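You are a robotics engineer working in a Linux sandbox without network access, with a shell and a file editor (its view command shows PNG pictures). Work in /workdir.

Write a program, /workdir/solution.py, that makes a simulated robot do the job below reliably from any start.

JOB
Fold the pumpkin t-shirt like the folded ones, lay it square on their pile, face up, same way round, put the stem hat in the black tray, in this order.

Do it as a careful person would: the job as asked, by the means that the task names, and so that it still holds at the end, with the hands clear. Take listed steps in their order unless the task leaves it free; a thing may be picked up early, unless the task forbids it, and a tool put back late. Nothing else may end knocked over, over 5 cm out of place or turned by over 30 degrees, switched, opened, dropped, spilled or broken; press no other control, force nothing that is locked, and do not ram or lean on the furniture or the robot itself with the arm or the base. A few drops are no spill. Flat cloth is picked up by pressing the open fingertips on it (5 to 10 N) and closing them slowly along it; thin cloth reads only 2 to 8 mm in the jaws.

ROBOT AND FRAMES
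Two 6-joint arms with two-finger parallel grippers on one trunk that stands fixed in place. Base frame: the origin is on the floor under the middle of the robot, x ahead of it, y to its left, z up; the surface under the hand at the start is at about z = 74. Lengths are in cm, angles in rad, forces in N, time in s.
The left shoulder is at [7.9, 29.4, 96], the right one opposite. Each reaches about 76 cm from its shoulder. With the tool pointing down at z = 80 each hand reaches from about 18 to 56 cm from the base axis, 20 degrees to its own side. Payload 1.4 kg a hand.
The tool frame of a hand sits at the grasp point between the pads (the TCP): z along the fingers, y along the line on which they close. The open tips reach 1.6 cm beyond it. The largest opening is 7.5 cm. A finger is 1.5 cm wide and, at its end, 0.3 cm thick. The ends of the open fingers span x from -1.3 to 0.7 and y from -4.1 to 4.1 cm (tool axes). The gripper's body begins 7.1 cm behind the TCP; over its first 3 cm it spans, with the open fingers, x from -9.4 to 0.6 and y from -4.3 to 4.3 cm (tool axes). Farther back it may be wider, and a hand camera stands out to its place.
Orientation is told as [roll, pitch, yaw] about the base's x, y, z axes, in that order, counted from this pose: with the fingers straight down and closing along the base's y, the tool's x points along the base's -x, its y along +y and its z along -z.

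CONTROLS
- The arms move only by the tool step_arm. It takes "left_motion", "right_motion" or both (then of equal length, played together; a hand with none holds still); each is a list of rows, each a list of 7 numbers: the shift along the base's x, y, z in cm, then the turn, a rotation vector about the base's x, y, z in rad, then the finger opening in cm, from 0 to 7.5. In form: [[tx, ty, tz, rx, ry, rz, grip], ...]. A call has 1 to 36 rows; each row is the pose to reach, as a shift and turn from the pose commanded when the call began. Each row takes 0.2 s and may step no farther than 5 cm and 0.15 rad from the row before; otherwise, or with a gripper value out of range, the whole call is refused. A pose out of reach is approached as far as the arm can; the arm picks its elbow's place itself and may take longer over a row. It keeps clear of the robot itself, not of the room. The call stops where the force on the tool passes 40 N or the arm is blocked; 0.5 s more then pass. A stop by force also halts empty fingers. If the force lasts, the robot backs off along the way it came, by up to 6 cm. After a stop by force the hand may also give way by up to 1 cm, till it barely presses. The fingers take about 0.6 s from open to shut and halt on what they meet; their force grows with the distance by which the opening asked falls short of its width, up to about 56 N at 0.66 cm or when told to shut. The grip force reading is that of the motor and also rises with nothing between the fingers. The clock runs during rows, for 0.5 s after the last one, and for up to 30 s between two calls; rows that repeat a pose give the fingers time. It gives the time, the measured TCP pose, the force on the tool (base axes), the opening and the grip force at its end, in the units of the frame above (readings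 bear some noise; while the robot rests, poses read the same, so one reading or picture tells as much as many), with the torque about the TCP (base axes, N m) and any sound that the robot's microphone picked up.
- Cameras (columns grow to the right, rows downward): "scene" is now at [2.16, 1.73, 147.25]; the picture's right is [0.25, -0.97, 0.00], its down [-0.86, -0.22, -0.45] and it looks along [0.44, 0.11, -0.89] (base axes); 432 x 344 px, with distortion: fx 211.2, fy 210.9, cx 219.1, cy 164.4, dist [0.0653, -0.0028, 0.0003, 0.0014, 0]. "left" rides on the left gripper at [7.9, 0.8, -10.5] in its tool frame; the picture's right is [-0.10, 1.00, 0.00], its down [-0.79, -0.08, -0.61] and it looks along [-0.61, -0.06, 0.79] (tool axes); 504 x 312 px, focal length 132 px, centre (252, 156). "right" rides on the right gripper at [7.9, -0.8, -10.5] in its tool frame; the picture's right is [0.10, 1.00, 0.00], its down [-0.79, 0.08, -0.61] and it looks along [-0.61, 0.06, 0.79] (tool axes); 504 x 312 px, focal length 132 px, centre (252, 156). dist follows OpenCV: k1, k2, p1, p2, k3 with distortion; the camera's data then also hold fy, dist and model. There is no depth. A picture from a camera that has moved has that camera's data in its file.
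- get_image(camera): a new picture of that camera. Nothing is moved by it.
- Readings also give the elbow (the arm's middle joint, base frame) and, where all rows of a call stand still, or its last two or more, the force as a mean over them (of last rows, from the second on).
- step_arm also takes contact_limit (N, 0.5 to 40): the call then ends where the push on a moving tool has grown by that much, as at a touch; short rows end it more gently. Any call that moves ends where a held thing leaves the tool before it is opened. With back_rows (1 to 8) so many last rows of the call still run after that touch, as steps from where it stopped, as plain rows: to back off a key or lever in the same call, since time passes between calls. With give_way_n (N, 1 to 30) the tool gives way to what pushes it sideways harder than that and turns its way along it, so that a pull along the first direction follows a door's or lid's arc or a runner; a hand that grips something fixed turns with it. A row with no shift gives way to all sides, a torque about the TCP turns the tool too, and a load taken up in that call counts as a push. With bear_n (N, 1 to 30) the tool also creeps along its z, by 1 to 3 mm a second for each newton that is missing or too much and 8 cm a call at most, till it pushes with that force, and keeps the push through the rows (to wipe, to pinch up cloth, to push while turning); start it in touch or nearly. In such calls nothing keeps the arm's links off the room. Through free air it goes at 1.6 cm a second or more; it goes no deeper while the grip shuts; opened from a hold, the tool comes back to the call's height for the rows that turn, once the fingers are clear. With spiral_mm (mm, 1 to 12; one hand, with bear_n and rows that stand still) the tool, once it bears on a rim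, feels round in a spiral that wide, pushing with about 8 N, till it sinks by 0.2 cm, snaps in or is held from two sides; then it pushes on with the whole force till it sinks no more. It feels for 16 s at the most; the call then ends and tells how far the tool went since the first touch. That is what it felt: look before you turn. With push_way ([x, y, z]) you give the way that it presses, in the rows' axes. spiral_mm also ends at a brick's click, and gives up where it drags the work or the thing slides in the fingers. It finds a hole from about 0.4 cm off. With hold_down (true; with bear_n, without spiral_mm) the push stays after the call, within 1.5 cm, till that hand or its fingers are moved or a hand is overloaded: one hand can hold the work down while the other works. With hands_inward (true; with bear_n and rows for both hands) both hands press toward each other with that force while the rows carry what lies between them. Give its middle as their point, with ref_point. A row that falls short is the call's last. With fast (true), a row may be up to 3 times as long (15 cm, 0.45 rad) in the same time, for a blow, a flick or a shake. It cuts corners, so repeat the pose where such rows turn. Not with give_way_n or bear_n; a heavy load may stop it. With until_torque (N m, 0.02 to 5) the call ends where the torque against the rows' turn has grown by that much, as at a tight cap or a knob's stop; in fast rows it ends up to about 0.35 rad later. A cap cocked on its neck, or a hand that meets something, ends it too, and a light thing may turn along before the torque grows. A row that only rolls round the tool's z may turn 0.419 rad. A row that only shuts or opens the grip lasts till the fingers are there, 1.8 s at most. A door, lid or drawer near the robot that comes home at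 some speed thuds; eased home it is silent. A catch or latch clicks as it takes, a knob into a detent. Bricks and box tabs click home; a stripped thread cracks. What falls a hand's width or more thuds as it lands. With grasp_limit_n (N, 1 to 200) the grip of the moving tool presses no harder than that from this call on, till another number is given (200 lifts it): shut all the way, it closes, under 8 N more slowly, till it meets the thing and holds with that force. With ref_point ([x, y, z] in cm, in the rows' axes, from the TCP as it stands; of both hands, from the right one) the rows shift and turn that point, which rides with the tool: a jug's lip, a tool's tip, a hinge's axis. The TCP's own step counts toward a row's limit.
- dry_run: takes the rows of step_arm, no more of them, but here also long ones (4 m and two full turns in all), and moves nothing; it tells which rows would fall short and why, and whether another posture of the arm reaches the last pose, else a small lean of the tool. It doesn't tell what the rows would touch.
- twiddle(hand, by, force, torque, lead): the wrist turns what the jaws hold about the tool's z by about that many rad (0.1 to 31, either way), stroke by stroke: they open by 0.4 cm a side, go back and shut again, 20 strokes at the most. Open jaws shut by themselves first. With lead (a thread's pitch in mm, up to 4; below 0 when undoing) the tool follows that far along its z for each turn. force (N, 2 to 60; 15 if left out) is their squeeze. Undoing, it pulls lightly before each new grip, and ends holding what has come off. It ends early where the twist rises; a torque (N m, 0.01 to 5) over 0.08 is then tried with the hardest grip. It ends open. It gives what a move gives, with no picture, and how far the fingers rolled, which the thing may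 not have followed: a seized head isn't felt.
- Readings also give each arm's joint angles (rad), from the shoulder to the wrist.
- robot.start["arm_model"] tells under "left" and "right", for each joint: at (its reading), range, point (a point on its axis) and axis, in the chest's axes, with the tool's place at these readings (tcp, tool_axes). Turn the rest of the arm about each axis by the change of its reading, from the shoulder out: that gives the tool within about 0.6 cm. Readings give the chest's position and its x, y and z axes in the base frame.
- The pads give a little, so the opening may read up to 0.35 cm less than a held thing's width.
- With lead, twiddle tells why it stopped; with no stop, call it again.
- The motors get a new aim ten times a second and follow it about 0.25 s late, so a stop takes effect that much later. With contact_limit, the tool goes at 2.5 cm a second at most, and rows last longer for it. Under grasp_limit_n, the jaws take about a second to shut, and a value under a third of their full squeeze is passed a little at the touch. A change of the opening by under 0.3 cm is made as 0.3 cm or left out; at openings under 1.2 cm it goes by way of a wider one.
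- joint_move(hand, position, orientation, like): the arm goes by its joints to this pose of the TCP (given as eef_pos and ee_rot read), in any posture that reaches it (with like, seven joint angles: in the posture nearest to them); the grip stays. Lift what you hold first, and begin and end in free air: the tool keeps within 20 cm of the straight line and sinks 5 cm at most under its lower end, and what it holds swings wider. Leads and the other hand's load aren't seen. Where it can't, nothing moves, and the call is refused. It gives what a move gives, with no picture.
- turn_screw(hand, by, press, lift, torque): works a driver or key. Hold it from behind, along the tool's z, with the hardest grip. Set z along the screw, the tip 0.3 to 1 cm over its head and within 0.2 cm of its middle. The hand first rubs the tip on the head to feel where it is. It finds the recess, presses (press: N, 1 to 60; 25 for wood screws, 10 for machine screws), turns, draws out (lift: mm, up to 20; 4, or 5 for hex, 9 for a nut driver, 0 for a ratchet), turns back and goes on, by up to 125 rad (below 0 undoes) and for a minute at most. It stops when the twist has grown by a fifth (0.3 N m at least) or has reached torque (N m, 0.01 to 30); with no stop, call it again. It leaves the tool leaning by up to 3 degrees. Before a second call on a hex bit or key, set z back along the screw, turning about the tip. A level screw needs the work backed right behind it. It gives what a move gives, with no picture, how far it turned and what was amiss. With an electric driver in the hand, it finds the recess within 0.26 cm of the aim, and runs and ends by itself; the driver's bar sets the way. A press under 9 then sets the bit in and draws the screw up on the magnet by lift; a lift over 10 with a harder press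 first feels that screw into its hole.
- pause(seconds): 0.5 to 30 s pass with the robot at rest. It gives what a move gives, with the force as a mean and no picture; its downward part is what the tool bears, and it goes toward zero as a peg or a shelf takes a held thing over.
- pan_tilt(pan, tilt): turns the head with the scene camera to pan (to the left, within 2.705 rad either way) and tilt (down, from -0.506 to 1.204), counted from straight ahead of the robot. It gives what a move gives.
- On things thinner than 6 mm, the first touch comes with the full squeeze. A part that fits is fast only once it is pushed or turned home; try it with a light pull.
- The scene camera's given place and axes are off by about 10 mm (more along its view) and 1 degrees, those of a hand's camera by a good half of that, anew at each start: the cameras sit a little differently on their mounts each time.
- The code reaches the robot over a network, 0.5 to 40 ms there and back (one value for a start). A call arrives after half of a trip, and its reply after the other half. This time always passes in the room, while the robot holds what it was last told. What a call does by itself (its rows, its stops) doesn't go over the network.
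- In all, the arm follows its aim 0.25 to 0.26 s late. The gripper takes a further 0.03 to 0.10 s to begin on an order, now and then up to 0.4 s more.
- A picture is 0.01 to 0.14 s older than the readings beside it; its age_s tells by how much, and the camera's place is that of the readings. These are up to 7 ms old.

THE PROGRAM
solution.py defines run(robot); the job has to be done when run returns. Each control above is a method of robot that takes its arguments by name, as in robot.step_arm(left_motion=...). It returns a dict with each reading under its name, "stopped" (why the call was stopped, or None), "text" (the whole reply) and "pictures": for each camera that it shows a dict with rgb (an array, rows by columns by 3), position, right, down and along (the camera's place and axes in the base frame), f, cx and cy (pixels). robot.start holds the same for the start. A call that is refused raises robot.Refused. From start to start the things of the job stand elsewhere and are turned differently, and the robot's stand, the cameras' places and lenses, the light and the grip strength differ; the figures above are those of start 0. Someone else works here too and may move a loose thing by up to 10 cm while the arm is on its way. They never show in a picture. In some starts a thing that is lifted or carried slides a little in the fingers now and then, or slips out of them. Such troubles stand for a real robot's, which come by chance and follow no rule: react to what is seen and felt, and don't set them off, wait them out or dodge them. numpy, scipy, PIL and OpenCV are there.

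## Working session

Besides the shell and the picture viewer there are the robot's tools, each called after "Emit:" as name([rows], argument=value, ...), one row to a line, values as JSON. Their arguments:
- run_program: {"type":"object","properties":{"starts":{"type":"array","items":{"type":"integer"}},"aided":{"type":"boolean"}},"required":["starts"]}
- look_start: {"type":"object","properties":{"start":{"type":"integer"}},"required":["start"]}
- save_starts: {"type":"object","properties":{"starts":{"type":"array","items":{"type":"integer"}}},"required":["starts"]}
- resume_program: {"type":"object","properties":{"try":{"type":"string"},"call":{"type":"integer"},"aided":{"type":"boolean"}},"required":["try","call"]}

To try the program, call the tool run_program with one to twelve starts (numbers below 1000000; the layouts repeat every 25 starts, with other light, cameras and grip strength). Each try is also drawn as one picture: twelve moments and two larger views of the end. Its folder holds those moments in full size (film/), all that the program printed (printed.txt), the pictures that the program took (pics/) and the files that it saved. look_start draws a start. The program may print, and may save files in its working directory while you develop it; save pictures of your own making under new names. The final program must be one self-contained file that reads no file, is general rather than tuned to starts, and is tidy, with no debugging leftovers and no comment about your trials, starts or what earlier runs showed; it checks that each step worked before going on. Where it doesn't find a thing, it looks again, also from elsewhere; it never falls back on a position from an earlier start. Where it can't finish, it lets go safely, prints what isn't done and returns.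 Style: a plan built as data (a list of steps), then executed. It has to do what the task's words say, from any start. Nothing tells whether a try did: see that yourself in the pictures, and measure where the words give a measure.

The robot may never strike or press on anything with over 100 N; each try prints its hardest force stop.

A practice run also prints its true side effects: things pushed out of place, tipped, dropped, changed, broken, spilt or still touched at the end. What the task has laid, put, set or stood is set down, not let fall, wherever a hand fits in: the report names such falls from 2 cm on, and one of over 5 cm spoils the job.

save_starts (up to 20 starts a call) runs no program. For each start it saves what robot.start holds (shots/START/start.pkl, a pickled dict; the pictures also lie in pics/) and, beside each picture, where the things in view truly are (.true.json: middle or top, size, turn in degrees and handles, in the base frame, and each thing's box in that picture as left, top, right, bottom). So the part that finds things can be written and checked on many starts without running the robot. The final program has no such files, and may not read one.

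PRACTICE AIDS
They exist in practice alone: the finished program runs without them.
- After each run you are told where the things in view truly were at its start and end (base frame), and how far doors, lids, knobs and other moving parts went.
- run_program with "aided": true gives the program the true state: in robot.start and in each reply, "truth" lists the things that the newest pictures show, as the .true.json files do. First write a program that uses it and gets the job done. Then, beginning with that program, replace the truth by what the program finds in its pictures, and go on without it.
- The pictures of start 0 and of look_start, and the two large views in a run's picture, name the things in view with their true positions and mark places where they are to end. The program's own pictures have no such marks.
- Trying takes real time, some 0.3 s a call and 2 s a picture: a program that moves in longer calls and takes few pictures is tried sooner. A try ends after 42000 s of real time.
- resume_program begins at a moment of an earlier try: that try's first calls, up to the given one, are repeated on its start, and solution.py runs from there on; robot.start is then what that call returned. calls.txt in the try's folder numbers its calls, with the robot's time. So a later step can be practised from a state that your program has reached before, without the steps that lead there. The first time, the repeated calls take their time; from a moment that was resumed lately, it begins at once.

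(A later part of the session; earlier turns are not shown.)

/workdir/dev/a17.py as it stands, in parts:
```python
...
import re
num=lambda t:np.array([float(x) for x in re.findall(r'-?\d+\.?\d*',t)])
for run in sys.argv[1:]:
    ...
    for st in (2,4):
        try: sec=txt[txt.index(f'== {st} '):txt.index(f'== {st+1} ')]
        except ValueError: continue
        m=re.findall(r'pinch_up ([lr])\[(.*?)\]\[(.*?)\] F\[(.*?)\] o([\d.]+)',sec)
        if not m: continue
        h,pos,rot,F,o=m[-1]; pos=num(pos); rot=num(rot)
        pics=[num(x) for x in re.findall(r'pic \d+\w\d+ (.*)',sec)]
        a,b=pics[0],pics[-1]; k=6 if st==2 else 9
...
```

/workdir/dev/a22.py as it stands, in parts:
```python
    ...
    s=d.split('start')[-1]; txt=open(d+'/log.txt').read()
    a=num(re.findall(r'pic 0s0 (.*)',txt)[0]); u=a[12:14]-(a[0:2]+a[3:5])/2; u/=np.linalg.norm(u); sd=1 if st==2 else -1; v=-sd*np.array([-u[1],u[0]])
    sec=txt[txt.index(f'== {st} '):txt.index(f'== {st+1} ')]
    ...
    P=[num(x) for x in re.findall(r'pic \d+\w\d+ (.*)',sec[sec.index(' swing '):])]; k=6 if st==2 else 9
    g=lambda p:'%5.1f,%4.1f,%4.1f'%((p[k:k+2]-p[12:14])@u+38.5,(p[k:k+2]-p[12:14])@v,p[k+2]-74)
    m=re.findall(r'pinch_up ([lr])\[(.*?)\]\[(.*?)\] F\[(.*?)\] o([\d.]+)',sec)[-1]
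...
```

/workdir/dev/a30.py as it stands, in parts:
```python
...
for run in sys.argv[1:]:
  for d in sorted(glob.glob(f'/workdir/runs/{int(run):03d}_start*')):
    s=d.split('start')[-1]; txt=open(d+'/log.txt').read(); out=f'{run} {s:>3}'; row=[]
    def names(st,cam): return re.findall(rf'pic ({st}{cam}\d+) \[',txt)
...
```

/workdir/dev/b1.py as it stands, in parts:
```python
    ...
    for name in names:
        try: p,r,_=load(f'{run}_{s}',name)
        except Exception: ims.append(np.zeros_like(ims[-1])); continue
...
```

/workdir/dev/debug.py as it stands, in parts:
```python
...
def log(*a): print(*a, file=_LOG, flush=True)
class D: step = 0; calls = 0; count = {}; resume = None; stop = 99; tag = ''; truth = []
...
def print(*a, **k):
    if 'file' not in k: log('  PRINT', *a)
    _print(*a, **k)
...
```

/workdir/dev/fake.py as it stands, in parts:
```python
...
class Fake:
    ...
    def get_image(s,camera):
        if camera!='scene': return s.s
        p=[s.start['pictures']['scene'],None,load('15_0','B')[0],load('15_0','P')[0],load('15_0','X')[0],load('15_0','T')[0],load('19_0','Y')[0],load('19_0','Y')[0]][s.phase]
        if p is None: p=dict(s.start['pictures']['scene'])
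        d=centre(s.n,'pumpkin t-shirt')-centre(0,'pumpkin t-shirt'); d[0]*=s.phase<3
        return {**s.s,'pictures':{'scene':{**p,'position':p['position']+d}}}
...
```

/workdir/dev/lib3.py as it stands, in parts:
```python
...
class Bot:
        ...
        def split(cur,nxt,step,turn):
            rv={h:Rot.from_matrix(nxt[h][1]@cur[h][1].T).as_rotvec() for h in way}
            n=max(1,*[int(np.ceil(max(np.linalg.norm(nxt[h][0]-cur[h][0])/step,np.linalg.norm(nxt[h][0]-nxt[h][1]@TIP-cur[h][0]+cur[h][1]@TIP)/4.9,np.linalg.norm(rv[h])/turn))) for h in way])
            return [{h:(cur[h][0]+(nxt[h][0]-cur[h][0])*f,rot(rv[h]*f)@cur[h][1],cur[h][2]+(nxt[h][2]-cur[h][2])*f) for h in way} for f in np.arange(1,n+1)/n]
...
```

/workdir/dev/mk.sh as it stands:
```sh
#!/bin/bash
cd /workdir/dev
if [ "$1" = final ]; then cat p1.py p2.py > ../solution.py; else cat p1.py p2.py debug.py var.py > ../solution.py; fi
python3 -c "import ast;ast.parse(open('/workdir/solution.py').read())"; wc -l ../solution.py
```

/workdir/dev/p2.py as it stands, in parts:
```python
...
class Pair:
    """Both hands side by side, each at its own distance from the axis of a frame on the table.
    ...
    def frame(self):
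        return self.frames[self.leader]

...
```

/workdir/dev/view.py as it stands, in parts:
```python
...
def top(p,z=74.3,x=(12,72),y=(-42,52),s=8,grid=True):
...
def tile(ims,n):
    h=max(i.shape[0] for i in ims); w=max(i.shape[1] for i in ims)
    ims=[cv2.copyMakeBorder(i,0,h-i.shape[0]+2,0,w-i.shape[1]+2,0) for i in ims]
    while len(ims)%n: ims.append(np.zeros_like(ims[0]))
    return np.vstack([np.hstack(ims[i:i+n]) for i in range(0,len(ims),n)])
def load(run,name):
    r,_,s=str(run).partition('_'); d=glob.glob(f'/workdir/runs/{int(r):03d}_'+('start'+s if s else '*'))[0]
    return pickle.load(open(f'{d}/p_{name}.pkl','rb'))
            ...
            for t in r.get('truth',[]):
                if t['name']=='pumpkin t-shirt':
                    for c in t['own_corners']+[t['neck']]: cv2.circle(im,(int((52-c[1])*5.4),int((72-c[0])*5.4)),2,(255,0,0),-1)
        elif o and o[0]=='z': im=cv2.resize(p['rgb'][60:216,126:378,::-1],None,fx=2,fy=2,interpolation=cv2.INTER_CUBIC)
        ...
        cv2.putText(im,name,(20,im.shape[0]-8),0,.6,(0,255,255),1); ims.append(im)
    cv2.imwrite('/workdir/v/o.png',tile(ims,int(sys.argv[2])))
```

```bash
cd /workdir/dev; cat > b2.py <<'E'
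# b2.py RUN..: per side fold: pinch reading, hem excess, correction, neck shift; strip's half widths from the picture about the true nape
from view import *
import re, p1 as Q
num=lambda t:np.array([float(x) for x in re.findall(r'-?\d+\.?\d*',t)])
for run in sys.argv[1:]:
  for d in sorted(glob.glob(f'/workdir/runs/{int(run):03d}_start*')):
    s=d.split('start')[-1]; txt=open(d+'/log.txt').read(); out=f'{s:>3}'
    a=num(re.findall(r'pic 0s0 (.*)',txt)[0]); out+=f' y{a[13]:3.0f}'
    for st in (2,4):
        sec=txt[txt.index(f'== {st} '):txt.index(f'== {st+1} ')]; sd=1 if st==2 else -1
        if ' swing ' not in sec: continue
        P=[num(x) for x in re.findall(r'pic \d+\w\d+ (.*)',sec)]; a=P[0]; Pa=[num(x) for x in re.findall(r'pic \d+\w\d+ (.*)',sec[sec.index(' swing '):])]
        u=num(re.findall(r'pic 0s0 (.*)',txt)[0]); u=u[12:14]-(u[0:2]+u[3:5])/2; u/=np.linalg.norm(u); v=-sd*np.array([-u[1],u[0]]); k=6 if st==2 else 9
        m=re.findall(r'pinch_up ([lr])\[(.*?)\]\[(.*?)\] F\[(.*?)\] o([\d.]+)',sec)[-1]; hw=[float(x)-(24.05 if st==2 else 18) for x in re.findall(r'hem_width ([\d.]+)',sec)]
        g=lambda p:'%4.1f,%4.1f'%((p[k:k+2]-p[12:14])@u+38.5,(p[k:k+2]-p[12:14])@v)
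        out+=f" | {m[0]} o{float(m[4]):.2f} ex {hw[0]:4.1f}>{hw[-1]:4.1f} tip {g(Pa[0])} > {g(Pa[-3])} > {g(Pa[-1])} neck {(Pa[-1][12:14]-a[12:14])@v:4.1f} top{Pa[-1][15]-74:.1f}"
    p,r,_=load(f'{run}_{s}','7s0'); T=[t for t in r['truth'] if t['name']=='pumpkin t-shirt'][0]; C=np.array(T['corners'])[:,:2]; C=C[np.argsort(C[:,0])]; n=np.array(T['neck'])[:2]
    u=C[2:].mean(0)-C[:2].mean(0); u/=np.linalg.norm(u); v=np.array([-u[1],u[0]]); h=sorted((C[2:]-n)@v)
    out+=f" | sh {h[1]:4.1f} {-h[0]:4.1f} hem {abs((C[0]-C[1])@v):4.1f}"
    print(out)
E
python3 b2.py 32 34
```

```text
300 y 18 | l o0.22 ex  1.6>-0.2 tip 30.7,-1.8 > 31.8,-0.1 > 30.8, 2.9 neck -1.6 top2.6 | l o0.25 ex  0.7> 0.6 tip 30.8,-2.1 > 31.6,-0.6 > 30.4, 1.4 neck -1.4 top3.2 | sh  8.8  9.6 hem 17.6
303 y 10 | l o0.22 ex  0.0> 0.0 tip 32.1,-1.9 > 32.1,-1.9 > 31.3, 0.6 neck -1.0 top2.3 | r o0.24 ex  1.2>-0.1 tip 30.6,-1.3 > 31.6, 0.4 > 31.1, 3.9 neck -1.4 top2.6 | sh 10.7  8.7 hem 17.2
304 y 10 | l o0.29 ex  0.3> 0.3 tip 30.6, 0.6 > 30.6, 0.6 > 28.8, 5.8 neck -2.2 top2.1 | r o0.24 ex -1.6>-1.6 tip 30.9,-0.2 > 30.9,-0.2 > 30.9, 5.5 neck -2.1 top2.5 | sh  6.8  7.7 hem 16.0
305 y 21 | l o0.21 ex  1.5> 0.2 tip 30.9,-1.2 > 31.9, 0.3 > 30.8, 2.6 neck -1.4 top2.4 | l o0.18 ex  1.0>-0.2 tip 32.0,-1.5 > 32.8,-0.1 > 30.9, 3.0 neck -1.2 top2.8 | sh  9.6  8.7 hem 17.9
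306 y 19 | l o0.23 ex  3.0>-0.2 tip 31.3,-2.3 > 33.1,-0.1 > 30.9, 2.9 neck -0.7 top2.6 | l o0.26 ex  0.9>-0.4 tip 31.5,-1.3 > 32.4, 0.0 > 30.5, 2.8 neck -1.9 top3.1 | sh  9.5  8.7 hem 17.0
307 y 24 | l o0.22 ex  1.6>-0.2 tip 31.4,-1.6 > 32.4, 0.0 > 31.7, 2.0 neck -1.2 top2.7 | l o0.25 ex  0.7> 0.1 tip 31.2,-1.0 > 31.7, 0.2 > 30.7, 2.7 neck -1.6 top2.7 | sh  9.9  8.7 hem 17.6
308 y 15 | l o0.28 ex  0.5> 0.4 tip 31.1,-0.5 > 31.5, 0.1 > 30.0, 4.1 neck -1.6 top3.4 | r o0.18 ex  1.0> 0.7 tip 31.3,-2.9 > 32.5,-1.0 > 32.5, 0.8 neck -0.6 top4.4 | sh  7.7  6.8 hem 17.4
309 y 26 | l o0.28 ex  0.6> 0.3 tip 31.3,-0.1 > 31.8, 0.9 > 30.3, 4.6 neck -1.9 top2.3 | l o0.24 ex -1.7>-1.7 tip 32.1, 0.1 > 32.1, 0.1 > 31.8, 4.2 neck -2.2 top3.1 | sh  8.6  5.1 hem 15.5
310 y 14 | l o0.21 ex -0.2>-0.2 tip 31.6,-1.1 > 31.6,-1.1 > 29.6, 5.0 neck -1.3 top2.3 | r o0.23 ex -0.7>-0.7 tip 30.8,-1.0 > 30.8,-1.0 > 29.7, 4.2 neck -1.0 top2.6 | sh  7.7  7.8 hem 17.0
331 y 19 | l o0.20 ex  2.1>-0.0 tip 31.5,-2.1 > 33.1, 0.1 > 31.6, 2.6 neck -1.3 top2.4 | l o0.23 ex  1.8>-0.4 tip 30.7,-1.5 > 32.0, 0.5 > 31.3, 2.5 neck -1.3 top2.3 | sh  9.7  9.7 hem 17.3
333 y 15 | l o0.25 ex  0.5> 0.3 tip 31.3,-0.9 > 31.7,-0.2 > 30.7, 2.9 neck -1.7 top2.1 | r o0.20 ex  1.8> 0.2 tip 31.4,-2.2 > 32.3,-0.8 > 30.2, 3.5 neck -0.7 top2.4 | sh  9.7  8.7 hem 18.4
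335 y 14 | l o0.20 ex  0.7> 0.2 tip 31.4,-1.2 > 32.1,-0.3 > 30.2, 3.6 neck -1.0 top2.4 | r o0.22 ex  0.8>-0.3 tip 31.2,-1.3 > 32.2,-0.0 > 30.8, 3.6 neck -1.0 top2.4 | sh  8.7  8.8 hem 17.5
 37 y 15 | l o0.16 ex  1.6>-0.1 tip 31.9,-2.2 > 33.1,-0.6 > 31.5, 2.0 neck -0.8 top2.3 | l o0.20 ex  0.3> 0.3 tip 31.5,-1.3 > 31.5,-1.3 > 31.4, 2.4 neck -1.4 top2.6 | sh  9.8  9.3 hem 17.5
 38 y 14 | l o0.22 ex  1.5> 0.4 tip 31.4,-0.8 > 31.9, 0.5 > 30.3, 3.5 neck -1.4 top2.4 | r o0.41 ex -0.2>-0.2 tip 30.8,-1.6 > 30.8,-1.6 > 30.6, 2.7 neck -0.9 top2.9 | sh  8.7  9.5 hem 17.5
 39 y 16 | l o0.25 ex  0.2> 0.2 tip 31.0,-0.2 > 31.0,-0.2 > 30.4, 0.9 neck -1.5 top4.1 | r o0.23 ex -0.9>-0.9 tip 31.7,-1.0 > 31.7,-1.0 > 30.4, 2.5 neck -0.9 top4.2 | sh  7.7  8.8 hem 16.9
 40 y 24 | l o0.19 ex  0.3> 0.3 tip 32.2,-1.1 > 32.2,-1.1 > 30.1, 4.0 neck -1.8 top2.5 | l o0.21 ex  0.6> 0.1 tip 32.4,-1.4 > 32.7,-0.5 > 30.9, 3.2 neck -1.4 top2.7 | sh  8.6  8.5 hem 18.2
 41 y 16 | l o0.22 ex  0.4> 0.4 tip 31.2,-1.5 > 31.7,-0.8 > 30.8, 2.6 neck -1.4 top2.3 | r o0.22 ex  1.9>-0.4 tip 31.5,-1.3 > 32.6, 0.4 > 31.2, 3.4 neck -0.6 top2.3 | sh  9.6  8.8 hem 17.1
 42 y 15 | l o0.23 ex  0.8> 0.2 tip 31.2,-0.8 > 32.0, 0.5 > 31.1, 3.2 neck -1.7 top2.1 | r o0.23 ex  0.9>-0.4 tip 31.3,-1.7 > 32.3,-0.4 > 30.8, 3.1 neck -1.0 top2.4 | sh  9.5  8.8 hem 17.2
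 43 y 26 | l o0.24 ex  0.6> 0.3 tip 31.2,-0.4 > 31.9, 0.6 > 30.4, 4.0 neck -1.4 top2.3 | l o0.19 ex  1.7>-0.4 tip 31.6,-1.4 > 32.8, 0.9 > 31.1, 2.5 neck -1.6 top2.3 | sh  8.6  9.7 hem 17.9
 44 y 25 | l o0.24 ex  2.0> 0.3 tip 31.6,-1.7 > 32.8, 0.3 > 31.4, 1.9 neck -1.9 top2.4 | l o0.24 ex  1.0>-0.3 tip 31.3,-1.4 > 32.0, 0.1 > 31.0, 1.9 neck -1.5 top2.6 | sh  9.7  9.6 hem 17.3
 45 y  9 | l o0.28 ex  0.3> 0.3 tip 30.8,-0.6 > 30.8,-0.6 > 30.4, 3.5 neck -1.3 top2.0 | r o0.28 ex  0.8>-0.0 tip 31.2,-1.5 > 31.8,-0.6 > 30.6, 2.1 neck -1.0 top3.0 | sh  8.8  9.6 hem 18.1
 46 y 20 | l o0.16 ex  3.0>-0.0 tip 31.7,-2.9 > 33.6,-0.3 > 32.4, 0.5 neck -0.7 top2.5 | l o0.27 ex  1.6> 0.0 tip 31.1,-0.6 > 32.4, 1.8 > 31.5, 4.9 neck -1.7 top3.0 | sh 10.9  5.3 hem 17.1
 47 y 15 | l o0.23 ex  0.5> 0.4 tip 31.3,-0.7 > 32.0, 0.3 > 30.4, 3.1 neck -1.8 top2.4 | r o0.27 ex -0.4>-0.4 tip 30.7,-2.0 > 30.7,-2.0 > 30.6, 1.9 neck -0.7 top3.2 | sh  8.8  9.7 hem 17.1
 48 y 19 | l o0.21 ex  1.1> 0.4 tip 31.3,-1.2 > 32.1, 0.1 > 30.9, 3.0 neck -1.3 top2.2 | l o0.21 ex  1.1>-0.0 tip 31.7,-0.7 > 32.6, 0.8 > 30.7, 3.8 neck -2.0 top2.4 | sh  9.6  8.7 hem 18.4
```

```bash
cd /workdir/dev; cat > b3.py <<'E'
# b3.py COLS run_start/name,..: the shoulders from the scene camera, enlarged, contrast raised
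from view import *
ims=[]; k=float(os.environ.get('K',13))
for spec in sys.argv[2:]:
  rs,names=spec.split('/')
  for name in names.split(','):
    try: p,r,_=load(rs,name)
    except Exception: continue
    T=[t for t in r['truth'] if t['name']=='pumpkin t-shirt'][0]; n=T['neck']
    x=(n[0]-19,n[0]+4); y=(n[1]-14,n[1]+14); im=top(p,z=75,s=k,x=x,y=y,grid=False)
    im=cv2.convertScaleAbs(im,alpha=235/np.percentile(im[...,2],90))
    for q in T['own_corners']+[n]: cv2.circle(im,(int((y[1]-q[1])*k),int((x[1]-q[0])*k)),2,(255,0,0),-1)
    cv2.putText(im,f'{rs}/{name}',(2,12),0,.45,(0,255,255),1); ims.append(im)
cv2.imwrite('/workdir/v/o.png',tile(ims,int(sys.argv[1])))
E
python3 b3.py 4 34_46/S2,4s1,4s3,S4 32_308/2s1,S2,4s1,S4 32_309/S2,4s1,S4 34_39/S2,S4 34_38/S2,4s1,S4
```

```text
(no output)
```

View /workdir/v/o.png

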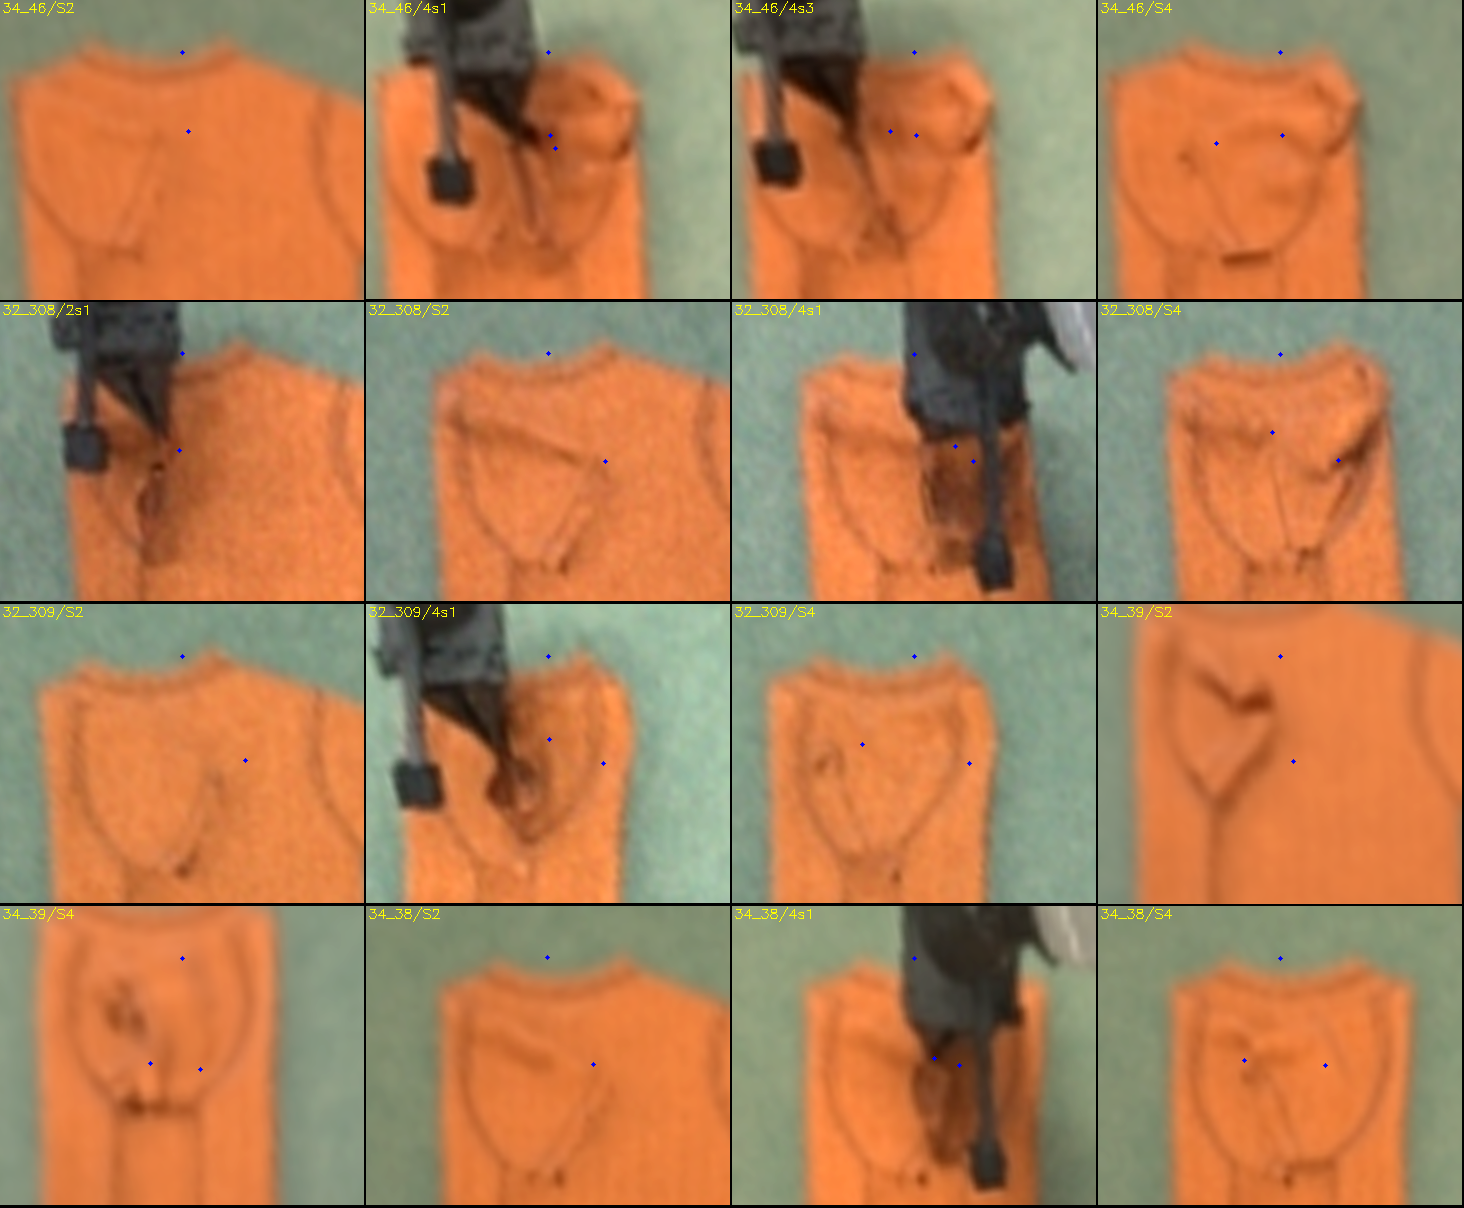

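```bash
cd /workdir/dev; cat > var.py <<'E'
_carry = Pair.carry
def carry(self, way, step=2.5):
    _carry(self, way, step)
    if D.step in (7, 12): self.arms.robot.get_image(camera='scene')
Pair.carry = carry
_centre = Pair.centre
def centre(self):
    a = self.frame.origin.copy(); _centre(self); log('  > centre', round((self.frame.origin - a) @ self.frame.v, 2))
Pair.centre = centre
E
./mk.sh; timeout 600 python3 fake.py 8 10 2>&1 | tail -5
```

```text
1489 ../solution.py
8 t 275
10 t 274
```

Emit:
run_program(starts=[429,423,407,401,419,404,17,19,21,12,454,406], aided=true)

```text
start 429: the program ran to its end; ended at 274 s after 217 calls; force stops 0; side effects: none; picture: runs/037_start429/film.png
truly, at the start (base frame, cm): pumpkin t-shirt middle [40.0, 9.7, 74.2], its own corners (two of the hem, then the upper outer ends) [[19.6, -5.5, 74.2], [19.4, 24.6, 74.2], [49.9, 32.8, 74.3], [50.2, -13.2, 74.3]], the middle of its top edge [58.0, 9.8, 74.2], 100% lying open; stem hat middle [55.1, -15.7, 76.3], turned -140.0 degrees; tray top [47.7, -31.5, 74.4], turned -90.0 degrees; folded pumpkin t-shirt middle [28.1, -23.9, 77.0], turned -92.0 degrees; folded pumpkin t-shirt middle [28.7, -24.6, 75.0], turned -94.0 degrees; black tray middle [47.7, -31.5, 74.9], turned -90.0 degrees
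truly, at the end (base frame, cm): pumpkin t-shirt middle [27.8, -24.3, 79.5], its own corners (two of the hem, then the upper outer ends) [[37.8, -19.2, 79.2], [36.0, -29.0, 79.0], [30.1, -21.0, 80.3], [30.2, -29.8, 79.1]], the middle of its top edge [36.6, -25.4, 78.7], 26% lying open; stem hat middle [47.8, -32.0, 76.7], turned -157.0 degrees; tray top [47.7, -31.5, 74.4], turned -90.0 degrees; black plug middle [36.2, 60.3, 74.7], turned 90.0 degrees; folded pumpkin t-shirt middle [28.0, -23.9, 77.0], turned -92.0 degrees; blue plug middle [40.2, 39.6, 74.7], turned 90.0 degrees; folded pumpkin t-shirt middle [28.6, -24.6, 75.0], turned -94.0 degrees; yellow plug middle [44.2, 46.6, 74.7], turned 90.0 degrees; black lead middle [35.5, 74.6, 74.6]; red plug middle [48.2, 39.3, 74.7], turned 90.0 degrees; black tray middle [47.7, -31.5, 74.9], turned -90.0 degrees

start 423: the program ran to its end; ended at 236 s after 198 calls; force stops 0; side effects: none; picture: runs/037_start423/film.png
truly, at the start (base frame, cm): pumpkin t-shirt middle [38.2, 19.3, 74.2], its own corners (two of the hem, then the upper outer ends) [[17.3, 4.7, 74.2], [18.1, 34.8, 74.3], [48.8, 42.1, 74.3], [47.7, -4.0, 74.3]], the middle of its top edge [56.2, 18.9, 74.2], 100% lying open; stem hat middle [63.3, -1.7, 76.3], turned -142.0 degrees; tray top [47.7, -21.5, 74.4], turned -90.0 degrees; folded pumpkin t-shirt middle [28.2, -15.2, 77.0], turned -91.0 degrees; folded pumpkin t-shirt middle [28.7, -15.9, 75.0], turned -94.0 degrees; black tray middle [47.7, -21.5, 74.9], turned -90.0 degrees; blue plug middle [40.2, 49.6, 74.7], turned 90.0 degrees; red plug middle [48.2, 49.3, 74.7], turned 90.0 degrees; yellow plug middle [44.2, 56.6, 74.7], turned 90.0 degrees
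truly, at the end (base frame, cm): pumpkin t-shirt middle [26.3, -15.8, 79.3], its own corners (two of the hem, then the upper outer ends) [[34.3, -9.9, 78.7], [33.0, -21.7, 78.7], [29.0, -12.1, 79.6], [28.8, -19.4, 78.7]], the middle of its top edge [36.3, -15.5, 78.2], 29% lying open; stem hat middle [49.0, -20.6, 76.7], turned -127.0 degrees; tray top [47.7, -21.5, 74.4], turned -90.0 degrees; blue plug middle [40.2, 49.6, 74.7], turned 90.0 degrees; yellow plug middle [44.2, 56.6, 74.7], turned 90.0 degrees; red plug middle [48.2, 49.3, 74.7], turned 90.0 degrees; folded pumpkin t-shirt middle [28.1, -15.2, 77.0], turned -91.0 degrees; folded pumpkin t-shirt middle [28.7, -15.9, 75.0], turned -94.0 degrees; black tray middle [47.7, -21.5, 74.9], turned -90.0 degrees; black lead middle [35.5, 84.6, 74.6]; red tie bar middle [55.7, -63.8, 75.2], turned 0.0 degrees

start 407: the program ran to its end; ended at 222 s after 196 calls; force stops 0; side effects: none; picture: runs/037_start407/film.png
truly, at the start (base frame, cm): pumpkin t-shirt middle [39.7, 23.5, 74.2], its own corners (two of the hem, then the upper outer ends) [[19.2, 8.4, 74.2], [19.2, 38.6, 74.3], [49.8, 46.5, 74.3], [49.8, 0.5, 74.3]], the middle of its top edge [57.7, 23.5, 74.2], 100% lying open; stem hat middle [52.7, -5.8, 76.3], turned -72.0 degrees; tray top [47.7, -16.5, 74.4], turned -90.0 degrees; folded pumpkin t-shirt middle [28.2, -11.6, 77.0], turned -87.0 degrees; folded pumpkin t-shirt middle [28.9, -12.2, 75.0], turned -89.0 degrees; red tie bar middle [55.7, -58.8, 75.2], turned 0.0 degrees; black tray middle [47.7, -16.5, 74.9], turned -90.0 degrees; blue eye lever middle [56.5, -63.5, 75.3], turned 0.0 degrees; blue plug middle [40.2, 54.6, 74.7], turned 90.0 degrees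; blue eye lever middle [56.5, -68.5, 75.3], turned 0.0 degrees; red plug middle [48.2, 54.3, 74.7], turned 90.0 degrees
truly, at the end (base frame, cm): pumpkin t-shirt middle [26.9, -12.2, 79.1], its own corners (two of the hem, then the upper outer ends) [[34.6, -8.2, 79.5], [34.8, -18.8, 78.7], [29.5, -9.6, 79.0], [30.5, -13.9, 78.6]], the middle of its top edge [36.4, -10.8, 78.3], 30% lying open; stem hat middle [48.0, -15.7, 76.7], turned -85.0 degrees; tray top [47.7, -16.5, 74.4], turned -90.0 degrees; blue plug middle [40.2, 54.6, 74.7], turned 90.0 degrees; yellow plug middle [44.2, 61.6, 74.7], turned 90.0 degrees; red plug middle [48.2, 54.3, 74.7], turned 90.0 degrees; black plug middle [36.2, 75.3, 74.7], turned 90.0 degrees; folded pumpkin t-shirt middle [28.2, -11.6, 77.0], turned -87.0 degrees; folded pumpkin t-shirt middle [28.9, -12.2, 75.0], turned -89.0 degrees; red tie bar middle [55.7, -58.8, 75.2], turned 0.0 degrees; black tray middle [47.7, -16.5, 74.9], turned -90.0 degrees; blue eye lever middle [56.5, -63.5, 75.3], turned 0.0 degrees

start 401: the program ran to its end; ended at 244 s after 206 calls; force stops 0; side effects: none; picture: runs/037_start401/film.png
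truly, at the start (base frame, cm): pumpkin t-shirt middle [41.1, 25.0, 74.2], its own corners (two of the hem, then the upper outer ends) [[20.3, 10.3, 74.2], [20.8, 40.4, 74.3], [51.5, 47.9, 74.3], [50.8, 1.8, 74.3]], the middle of its top edge [59.1, 24.7, 74.2], 100% lying open; stem hat middle [57.7, 2.3, 76.3], turned -64.0 degrees; tray top [47.7, -16.5, 74.4], turned -90.0 degrees; folded pumpkin t-shirt middle [28.0, -11.1, 77.0], turned -90.0 degrees; folded pumpkin t-shirt middle [28.6, -11.7, 75.0], turned -93.0 degrees; black tray middle [47.7, -16.5, 74.9], turned -90.0 degrees; blue plug middle [40.2, 54.6, 74.7], turned 90.0 degrees; red plug middle [48.2, 54.3, 74.7], turned 90.0 degrees
truly, at the end (base frame, cm): pumpkin t-shirt middle [27.4, -12.3, 79.3], its own corners (two of the hem, then the upper outer ends) [[37.0, -5.7, 80.2], [35.6, -18.4, 78.7], [29.7, -10.2, 80.1], [30.3, -15.6, 78.6]], the middle of its top edge [35.3, -9.4, 79.3], 28% lying open; stem hat middle [47.9, -15.3, 76.7], turned -25.0 degrees; tray top [47.7, -16.5, 74.4], turned -90.0 degrees; blue plug middle [40.2, 54.6, 74.7], turned 90.0 degrees; red plug middle [46.4, 53.7, 74.7], turned -170.0 degrees; yellow plug middle [44.2, 61.6, 74.7], turned 90.0 degrees; black plug middle [36.2, 75.3, 74.7], turned 90.0 degrees; folded pumpkin t-shirt middle [28.0, -11.1, 77.0], turned -90.0 degrees; folded pumpkin t-shirt middle [28.6, -11.7, 75.0], turned -93.0 degrees; red tie bar middle [55.7, -58.8, 75.2], turned 0.0 degrees; black tray middle [47.7, -16.5, 74.9], turned -90.0 degrees; blue eye lever middle [56.5, -63.5, 75.3], turned 0.0 degrees

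start 419: the program ran to its end; ended at 248 s after 211 calls; force stops 0; side effects: none; picture: runs/037_start419/film.png
truly, at the start (base frame, cm): pumpkin t-shirt middle [45.6, 24.6, 74.2], its own corners (two of the hem, then the upper outer ends) [[25.5, 9.0, 74.2], [24.7, 39.1, 74.3], [55.1, 47.9, 74.3], [56.3, 1.9, 74.3]], the middle of its top edge [63.6, 25.1, 74.2], 100% lying open; stem hat middle [64.1, -3.9, 76.3], turned -107.0 degrees; tray top [52.7, -16.5, 74.4], turned -90.0 degrees; folded pumpkin t-shirt middle [33.7, -10.6, 77.0], turned -92.0 degrees; folded pumpkin t-shirt middle [34.3, -11.2, 75.0], turned -94.0 degrees; black tray middle [52.7, -16.5, 74.9], turned -90.0 degrees; blue plug middle [45.2, 54.6, 74.7], turned 90.0 degrees; red plug middle [53.2, 54.3, 74.7], turned 90.0 degrees
truly, at the end (base frame, cm): pumpkin t-shirt middle [31.9, -10.2, 79.0], its own corners (two of the hem, then the upper outer ends) [[39.6, -4.2, 78.9], [37.8, -18.9, 78.6], [35.5, -7.8, 79.0], [37.2, -11.1, 78.6]], the middle of its top edge [42.1, -9.4, 78.2], 33% lying open; stem hat middle [52.1, -16.0, 76.7], turned -97.0 degrees; tray top [52.7, -16.5, 74.4], turned -90.0 degrees; blue plug middle [45.2, 54.6, 74.7], turned 90.0 degrees; yellow plug middle [49.2, 61.6, 74.7], turned 90.0 degrees; red plug middle [53.2, 54.3, 74.7], turned 90.0 degrees; folded pumpkin t-shirt middle [33.7, -10.6, 77.0], turned -92.0 degrees; folded pumpkin t-shirt middle [34.3, -11.2, 75.0], turned -94.0 degrees

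start 404: the program ran to its end; ended at 236 s after 197 calls; force stops 0; side effects: none; picture: runs/037_start404/film.png
truly, at the start (base frame, cm): pumpkin t-shirt middle [40.0, 9.7, 74.2], its own corners (two of the hem, then the upper outer ends) [[19.6, -5.5, 74.2], [19.4, 24.6, 74.2], [49.9, 32.8, 74.3], [50.2, -13.2, 74.3]], the middle of its top edge [58.0, 9.8, 74.2], 100% lying open; stem hat middle [55.1, -15.7, 76.3], turned -140.0 degrees; tray top [47.7, -31.5, 74.4], turned -90.0 degrees; folded pumpkin t-shirt middle [28.1, -23.9, 77.0], turned -92.0 degrees; folded pumpkin t-shirt middle [28.7, -24.6, 75.0], turned -94.0 degrees; black tray middle [47.7, -31.5, 74.9], turned -90.0 degrees; blue plug middle [40.2, 39.6, 74.7], turned 90.0 degrees; red plug middle [48.2, 39.3, 74.7], turned 90.0 degrees; yellow plug middle [44.2, 46.6, 74.7], turned 90.0 degrees
truly, at the end (base frame, cm): pumpkin t-shirt middle [27.1, -24.0, 79.3], its own corners (two of the hem, then the upper outer ends) [[34.8, -18.9, 78.7], [34.8, -27.0, 78.9], [29.6, -19.7, 79.4], [30.5, -28.7, 79.0]], the middle of its top edge [37.0, -24.4, 79.3], 27% lying open; stem hat middle [48.0, -31.7, 76.7], turned -160.0 degrees; tray top [47.7, -31.5, 74.4], turned -90.0 degrees; black plug middle [36.2, 60.3, 74.7], turned 90.0 degrees; folded pumpkin t-shirt middle [28.1, -23.9, 77.0], turned -92.0 degrees; blue plug middle [40.2, 39.6, 74.7], turned 90.0 degrees; yellow plug middle [44.2, 46.6, 74.7], turned 90.0 degrees; folded pumpkin t-shirt middle [28.7, -24.6, 75.0], turned -94.0 degrees; black lead middle [35.5, 74.6, 74.6]; red plug middle [48.2, 39.3, 74.7], turned 90.0 degrees; black tray middle [47.7, -31.5, 74.9], turned -90.0 degrees

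start 17: the program ran to its end; ended at 220 s after 187 calls; force stops 0; side effects: none; picture: runs/037_start17/film.png
truly, at the start (base frame, cm): pumpkin t-shirt middle [41.8, 14.7, 74.2], its own corners (two of the hem, then the upper outer ends) [[21.4, -0.5, 74.2], [21.2, 29.6, 74.2], [51.7, 37.8, 74.3], [52.0, -8.2, 74.3]], the middle of its top edge [59.8, 14.8, 74.2], 100% lying open; stem hat middle [61.0, -10.2, 76.3], turned -88.0 degrees; tray top [52.7, -26.5, 74.4], turned -90.0 degrees; folded pumpkin t-shirt middle [32.6, -22.1, 77.0], turned -88.0 degrees; folded pumpkin t-shirt middle [33.3, -22.8, 75.0], turned -90.0 degrees; black tray middle [52.7, -26.5, 74.9], turned -90.0 degrees; blue plug middle [45.2, 44.6, 74.7], turned 90.0 degrees; red plug middle [53.2, 44.3, 74.7], turned 90.0 degrees
truly, at the end (base frame, cm): pumpkin t-shirt middle [31.0, -22.1, 79.3], its own corners (two of the hem, then the upper outer ends) [[37.9, -15.1, 78.9], [40.0, -26.5, 79.4], [32.0, -19.3, 79.1], [34.7, -25.0, 78.6]], the middle of its top edge [40.8, -20.8, 78.2], 30% lying open; stem hat middle [54.1, -26.3, 76.7], turned -41.0 degrees; tray top [52.7, -26.5, 74.4], turned -90.0 degrees; folded pumpkin t-shirt middle [32.6, -22.1, 77.0], turned -88.0 degrees; blue plug middle [45.2, 44.6, 74.7], turned 90.0 degrees; black plug middle [41.2, 65.3, 74.7], turned 90.0 degrees; folded pumpkin t-shirt middle [33.3, -22.8, 75.0], turned -90.0 degrees; yellow plug middle [49.2, 51.6, 74.7], turned 90.0 degrees; red plug middle [53.2, 44.3, 74.7], turned 90.0 degrees; black lead middle [40.5, 79.6, 74.6]; black tray middle [52.7, -26.5, 74.9], turned -90.0 degrees

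start 19: the program ran to its end; ended at 236 s after 202 calls; force stops 0; side effects: none; picture: runs/037_start19/film.png
truly, at the start (base frame, cm): pumpkin t-shirt middle [45.6, 24.6, 74.2], its own corners (two of the hem, then the upper outer ends) [[25.5, 9.0, 74.2], [24.7, 39.1, 74.3], [55.1, 47.9, 74.3], [56.3, 1.9, 74.3]], the middle of its top edge [63.6, 25.1, 74.2], 100% lying open; stem hat middle [64.1, -3.9, 76.3], turned -107.0 degrees; tray top [52.7, -16.5, 74.4], turned -90.0 degrees; folded pumpkin t-shirt middle [33.7, -10.6, 77.0], turned -92.0 degrees; folded pumpkin t-shirt middle [34.3, -11.2, 75.0], turned -94.0 degrees; black tray middle [52.7, -16.5, 74.9], turned -90.0 degrees
truly, at the end (base frame, cm): pumpkin t-shirt middle [32.2, -10.4, 79.2], its own corners (two of the hem, then the upper outer ends) [[40.3, -4.1, 78.6], [39.5, -18.2, 78.7], [35.5, -7.6, 79.0], [35.1, -13.1, 78.6]], the middle of its top edge [41.9, -9.8, 78.2], 30% lying open; stem hat middle [53.5, -15.9, 76.7], turned -98.0 degrees; tray top [52.7, -16.5, 74.4], turned -90.0 degrees; blue plug middle [45.2, 54.6, 74.7], turned 90.0 degrees; yellow plug middle [49.2, 61.6, 74.7], turned 90.0 degrees; red plug middle [53.2, 54.3, 74.7], turned 90.0 degrees; folded pumpkin t-shirt middle [33.7, -10.6, 77.0], turned -92.0 degrees; folded pumpkin t-shirt middle [34.3, -11.2, 75.0], turned -94.0 degrees

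start 21: the program ran to its end; ended at 238 s after 201 calls; force stops 0; side effects: none; picture: runs/037_start21/film.png
truly, at the start (base frame, cm): pumpkin t-shirt middle [44.0, 20.6, 74.2], its own corners (two of the hem, then the upper outer ends) [[23.4, 5.7, 74.2], [23.6, 35.8, 74.3], [54.2, 43.5, 74.3], [53.9, -2.5, 74.3]], the middle of its top edge [62.0, 20.5, 74.2], 100% lying open; stem hat middle [45.8, -11.9, 76.3], turned -90.0 degrees; tray top [47.7, -21.5, 74.4], turned -90.0 degrees; folded pumpkin t-shirt middle [27.6, -12.3, 77.0], turned -88.0 degrees; folded pumpkin t-shirt middle [28.3, -12.9, 75.0], turned -91.0 degrees; black tray middle [47.7, -21.5, 74.9], turned -90.0 degrees; blue plug middle [40.2, 49.6, 74.7], turned 90.0 degrees
truly, at the end (base frame, cm): pumpkin t-shirt middle [26.1, -13.0, 79.2], its own corners (two of the hem, then the upper outer ends) [[34.6, -8.4, 78.9], [33.2, -18.6, 78.6], [29.3, -11.1, 79.4], [28.6, -15.4, 78.8]], the middle of its top edge [35.4, -12.6, 78.2], 29% lying open; stem hat middle [48.4, -21.0, 76.7], turned -103.0 degrees; tray top [47.7, -21.5, 74.4], turned -90.0 degrees; blue plug middle [40.2, 49.6, 74.7], turned 90.0 degrees; yellow plug middle [44.2, 56.6, 74.7], turned 90.0 degrees; red plug middle [48.2, 49.3, 74.7], turned 90.0 degrees; folded pumpkin t-shirt middle [27.5, -12.3, 77.0], turned -88.0 degrees; folded pumpkin t-shirt middle [28.3, -12.9, 75.0], turned -91.0 degrees; black tray middle [47.7, -21.5, 74.9], turned -90.0 degrees; black lead middle [35.5, 84.6, 74.6]; red tie bar middle [55.7, -63.8, 75.2], turned 0.0 degrees

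start 12: the program ran to its end; ended at 212 s after 186 calls; force stops 0; side effects: none; picture: runs/037_start12/film.png
truly, at the start (base frame, cm): pumpkin t-shirt middle [48.7, 15.5, 74.2], its own corners (two of the hem, then the upper outer ends) [[28.1, 0.6, 74.2], [28.3, 30.7, 74.2], [59.0, 38.4, 74.3], [58.6, -7.6, 74.3]], the middle of its top edge [66.7, 15.3, 74.2], 100% lying open; stem hat middle [63.0, -12.7, 76.3], turned 70.0 degrees; tray top [52.7, -26.5, 74.4], turned -90.0 degrees; folded pumpkin t-shirt middle [33.4, -18.1, 77.0], turned -92.0 degrees; folded pumpkin t-shirt middle [34.0, -18.8, 75.0], turned -95.0 degrees; black tray middle [52.7, -26.5, 74.9], turned -90.0 degrees; blue plug middle [45.2, 44.6, 74.7], turned 90.0 degrees
truly, at the end (base frame, cm): pumpkin t-shirt middle [32.0, -17.9, 79.2], its own corners (two of the hem, then the upper outer ends) [[39.9, -14.1, 79.0], [39.6, -25.6, 78.6], [34.7, -14.5, 80.0], [35.6, -19.8, 78.6]], the middle of its top edge [42.0, -17.7, 78.2], 31% lying open; stem hat middle [52.9, -26.3, 76.7], turned 88.0 degrees; tray top [52.7, -26.5, 74.4], turned -90.0 degrees; blue plug middle [45.2, 44.6, 74.7], turned 90.0 degrees; black plug middle [41.2, 65.3, 74.7], turned 90.0 degrees; folded pumpkin t-shirt middle [33.4, -18.1, 77.0], turned -92.0 degrees; yellow plug middle [49.2, 51.6, 74.7], turned 90.0 degrees; folded pumpkin t-shirt middle [34.0, -18.8, 75.0], turned -95.0 degrees; red plug middle [53.2, 44.3, 74.7], turned 90.0 degrees; black tray middle [52.7, -26.5, 74.9], turned -90.0 degrees

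start 454: the program ran to its end; ended at 232 s after 191 calls; force stops 0; side effects: none; picture: runs/037_start454/film.png
truly, at the start (base frame, cm): pumpkin t-shirt middle [40.0, 9.7, 74.2], its own corners (two of the hem, then the upper outer ends) [[19.6, -5.5, 74.2], [19.4, 24.6, 74.2], [49.9, 32.8, 74.3], [50.2, -13.2, 74.3]], the middle of its top edge [58.0, 9.8, 74.2], 100% lying open; stem hat middle [55.1, -15.7, 76.3], turned -140.0 degrees; tray top [47.7, -31.5, 74.4], turned -90.0 degrees; folded pumpkin t-shirt middle [28.1, -23.9, 77.0], turned -92.0 degrees; folded pumpkin t-shirt middle [28.7, -24.6, 75.0], turned -94.0 degrees; black tray middle [47.7, -31.5, 74.9], turned -90.0 degrees; blue plug middle [40.2, 39.6, 74.7], turned 90.0 degrees
truly, at the end (base frame, cm): pumpkin t-shirt middle [27.4, -23.6, 79.4], its own corners (two of the hem, then the upper outer ends) [[35.8, -17.0, 78.8], [37.2, -28.1, 79.4], [29.1, -19.9, 79.5], [30.4, -29.2, 79.5]], the middle of its top edge [35.8, -25.8, 79.0], 26% lying open; stem hat middle [48.3, -31.8, 76.7], turned -159.0 degrees; tray top [47.7, -31.5, 74.4], turned -90.0 degrees; black plug middle [36.2, 60.3, 74.7], turned 90.0 degrees; folded pumpkin t-shirt middle [28.1, -23.9, 77.0], turned -92.0 degrees; blue plug middle [40.2, 39.6, 74.7], turned 90.0 degrees; yellow plug middle [44.2, 46.6, 74.7], turned 90.0 degrees; folded pumpkin t-shirt middle [28.7, -24.6, 75.0], turned -94.0 degrees; black lead middle [35.5, 74.6, 74.6]; red plug middle [48.2, 39.3, 74.7], turned 90.0 degrees; black tray middle [47.7, -31.5, 74.9], turned -90.0 degrees

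start 406: the program ran to its end; ended at 287 s after 242 calls; force stops 0; side effects: none; picture: runs/037_start406/film.png
truly, at the start (base frame, cm): pumpkin t-shirt middle [42.7, 19.8, 74.2], its own corners (two of the hem, then the upper outer ends) [[21.7, 5.3, 74.2], [22.6, 35.4, 74.3], [53.5, 42.5, 74.3], [52.1, -3.5, 74.3]], the middle of its top edge [60.7, 19.3, 74.2], 100% lying open; stem hat middle [58.6, -9.2, 76.3], turned -106.0 degrees; tray top [52.7, -21.5, 74.4], turned -90.0 degrees; folded pumpkin t-shirt middle [33.1, -16.1, 77.0], turned -88.0 degrees; folded pumpkin t-shirt middle [33.8, -16.7, 75.0], turned -90.0 degrees; black tray middle [52.7, -21.5, 74.9], turned -90.0 degrees; blue plug middle [45.2, 49.6, 74.7], turned 90.0 degrees
truly, at the end (base frame, cm): pumpkin t-shirt middle [32.7, -16.5, 79.3], its own corners (two of the hem, then the upper outer ends) [[41.6, -11.3, 80.4], [40.6, -22.0, 78.7], [34.0, -14.9, 80.5], [35.4, -18.0, 78.6]], the middle of its top edge [41.1, -14.3, 80.1], 29% lying open; stem hat middle [53.1, -21.3, 76.7], turned -86.0 degrees; tray top [52.7, -21.5, 74.4], turned -90.0 degrees; blue plug middle [45.2, 49.6, 74.7], turned 90.0 degrees; yellow plug middle [49.2, 56.6, 74.7], turned 90.0 degrees; folded pumpkin t-shirt middle [33.1, -16.1, 77.0], turned -88.0 degrees; black plug middle [41.2, 70.3, 74.7], turned 90.0 degrees; folded pumpkin t-shirt middle [33.8, -16.7, 75.0], turned -90.0 degrees; red plug middle [53.2, 49.3, 74.7], turned 90.0 degrees; black tray middle [52.7, -21.5, 74.9], turned -90.0 degrees
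Trouble in 'put the hat in the tray': stopped in row 1 (right hand): the held thing left the tool; the commanded pose is now the measured one
```

```bash
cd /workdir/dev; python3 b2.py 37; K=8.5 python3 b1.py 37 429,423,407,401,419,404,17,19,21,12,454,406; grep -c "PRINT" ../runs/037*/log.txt
```

```text
 12 y 15 | l o0.18 ex  1.6>-0.4 tip 31.6,-0.8 > 32.9, 0.8 > 31.1, 3.8 neck -1.9 top2.6 | r o0.18 ex  0.2> 0.2 tip 32.3,-1.9 > 32.3,-1.9 > 31.1, 0.7 neck -0.4 top3.4 | sh  8.8  9.7 hem 17.7
 17 y 15 | l o0.24 ex  0.3> 0.3 tip 31.2,-0.4 > 31.2,-0.4 > 30.7, 3.3 neck -1.3 top2.2 | r o0.24 ex  0.7>-0.3 tip 31.4,-1.2 > 32.1,-0.3 > 30.7, 3.6 neck -1.2 top2.3 | sh  9.4  8.7 hem 17.7
 19 y 25 | l o0.19 ex  2.6>-0.6 tip 31.4,-2.9 > 33.2,-0.2 > 31.5, 3.6 neck -1.5 top3.4 | l o0.31 ex  1.7> 0.3 tip 31.7,-1.9 > 32.8,-0.1 > 30.3, 3.0 neck -1.3 top2.6 | sh  8.8  8.8 hem 17.8
 21 y 20 | l o0.18 ex  1.9>-0.1 tip 32.1,-2.5 > 33.5,-0.4 > 31.9, 1.6 neck -0.7 top2.3 | l o0.25 ex  2.2>-0.2 tip 30.4,-1.6 > 31.7, 0.9 > 30.9, 3.0 neck -1.3 top2.4 | sh 10.5  9.3 hem 17.6
401 y 25 | l o0.18 ex  2.8> 0.2 tip 30.8,-2.2 > 32.8, 0.4 > 31.5, 2.4 neck -2.1 top2.6 | l o0.30 ex  0.2> 0.2 tip 31.6,-0.1 > 31.6,-0.1 > 31.0, 4.4 neck -1.9 top2.8 | sh  9.9  5.3 hem 17.7
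404 y 10 | l o0.22 ex  0.4> 0.4 tip 30.8, 0.0 > 31.4, 1.1 > 30.3, 4.5 neck -1.3 top2.1 | r o0.29 ex -0.7>-0.7 tip 30.0, 0.2 > 30.0, 0.2 > 30.3, 6.1 neck -1.9 top3.5 | sh  8.6  5.2 hem 17.0
406 y 19 | l o0.18 ex  2.7> 0.2 tip 31.1,-2.6 > 32.8,-0.0 > 31.4, 1.9 neck -0.8 top2.6 | l o0.23 ex  0.9>-0.2 tip 31.1,-1.4 > 31.8, 0.0 > 31.1, 1.3 neck -1.3 top3.1 | sh  9.8  9.7 hem 17.7
407 y 24 | l o0.24 ex  1.6> 0.1 tip 31.2,-1.9 > 32.3,-0.1 > 31.3, 2.2 neck -1.4 top2.4 | l o0.27 ex  0.6> 0.0 tip 31.5,-1.3 > 31.7,-0.4 > 30.8, 2.3 neck -1.5 top2.5 | sh  9.7  9.5 hem 18.0
419 y 25 | l o0.22 ex  2.5> 0.3 tip 31.3,-2.2 > 32.8, 0.1 > 31.2, 2.5 neck -1.3 top2.6 | l o0.26 ex  1.1>-0.1 tip 30.9,-1.8 > 31.7,-0.2 > 31.0, 2.3 neck -1.6 top2.6 | sh  9.8  9.5 hem 18.1
423 y 19 | l o0.22 ex  0.4> 0.3 tip 31.9,-0.7 > 32.1,-0.1 > 30.4, 3.5 neck -1.4 top2.4 | l o0.21 ex  1.8>-0.2 tip 31.4,-1.1 > 32.4, 1.1 > 30.7, 3.6 neck -1.6 top2.4 | sh  8.7  8.8 hem 18.0
429 y 10 | l o0.29 ex  1.8> 0.2 tip 31.1,-0.4 > 32.5, 1.6 > 30.5, 4.6 neck -1.6 top2.9 | r o0.21 ex -0.1>-0.1 tip 31.2,-0.5 > 31.2,-0.5 > 30.4, 5.6 neck -1.7 top2.4 | sh  8.4  7.8 hem 17.7
454 y 10 | l o0.23 ex  1.5> 0.3 tip 31.0, 0.1 > 31.8, 1.4 > 29.8, 4.4 neck -1.2 top2.4 | r o0.26 ex -0.9>-0.9 tip 30.0, 0.2 > 30.0, 0.2 > 31.2, 6.0 neck -2.2 top2.4 | sh  8.5  7.7 hem 16.6
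../runs/037_start12/log.txt:0
../runs/037_start17/log.txt:0
../runs/037_start19/log.txt:0
../runs/037_start21/log.txt:0
../runs/037_start401/log.txt:0
../runs/037_start404/log.txt:0
../runs/037_start406/log.txt:1
../runs/037_start407/log.txt:0
../runs/037_start419/log.txt:0
../runs/037_start423/log.txt:0
../runs/037_start429/log.txt:0
../runs/037_start454/log.txt:0
```

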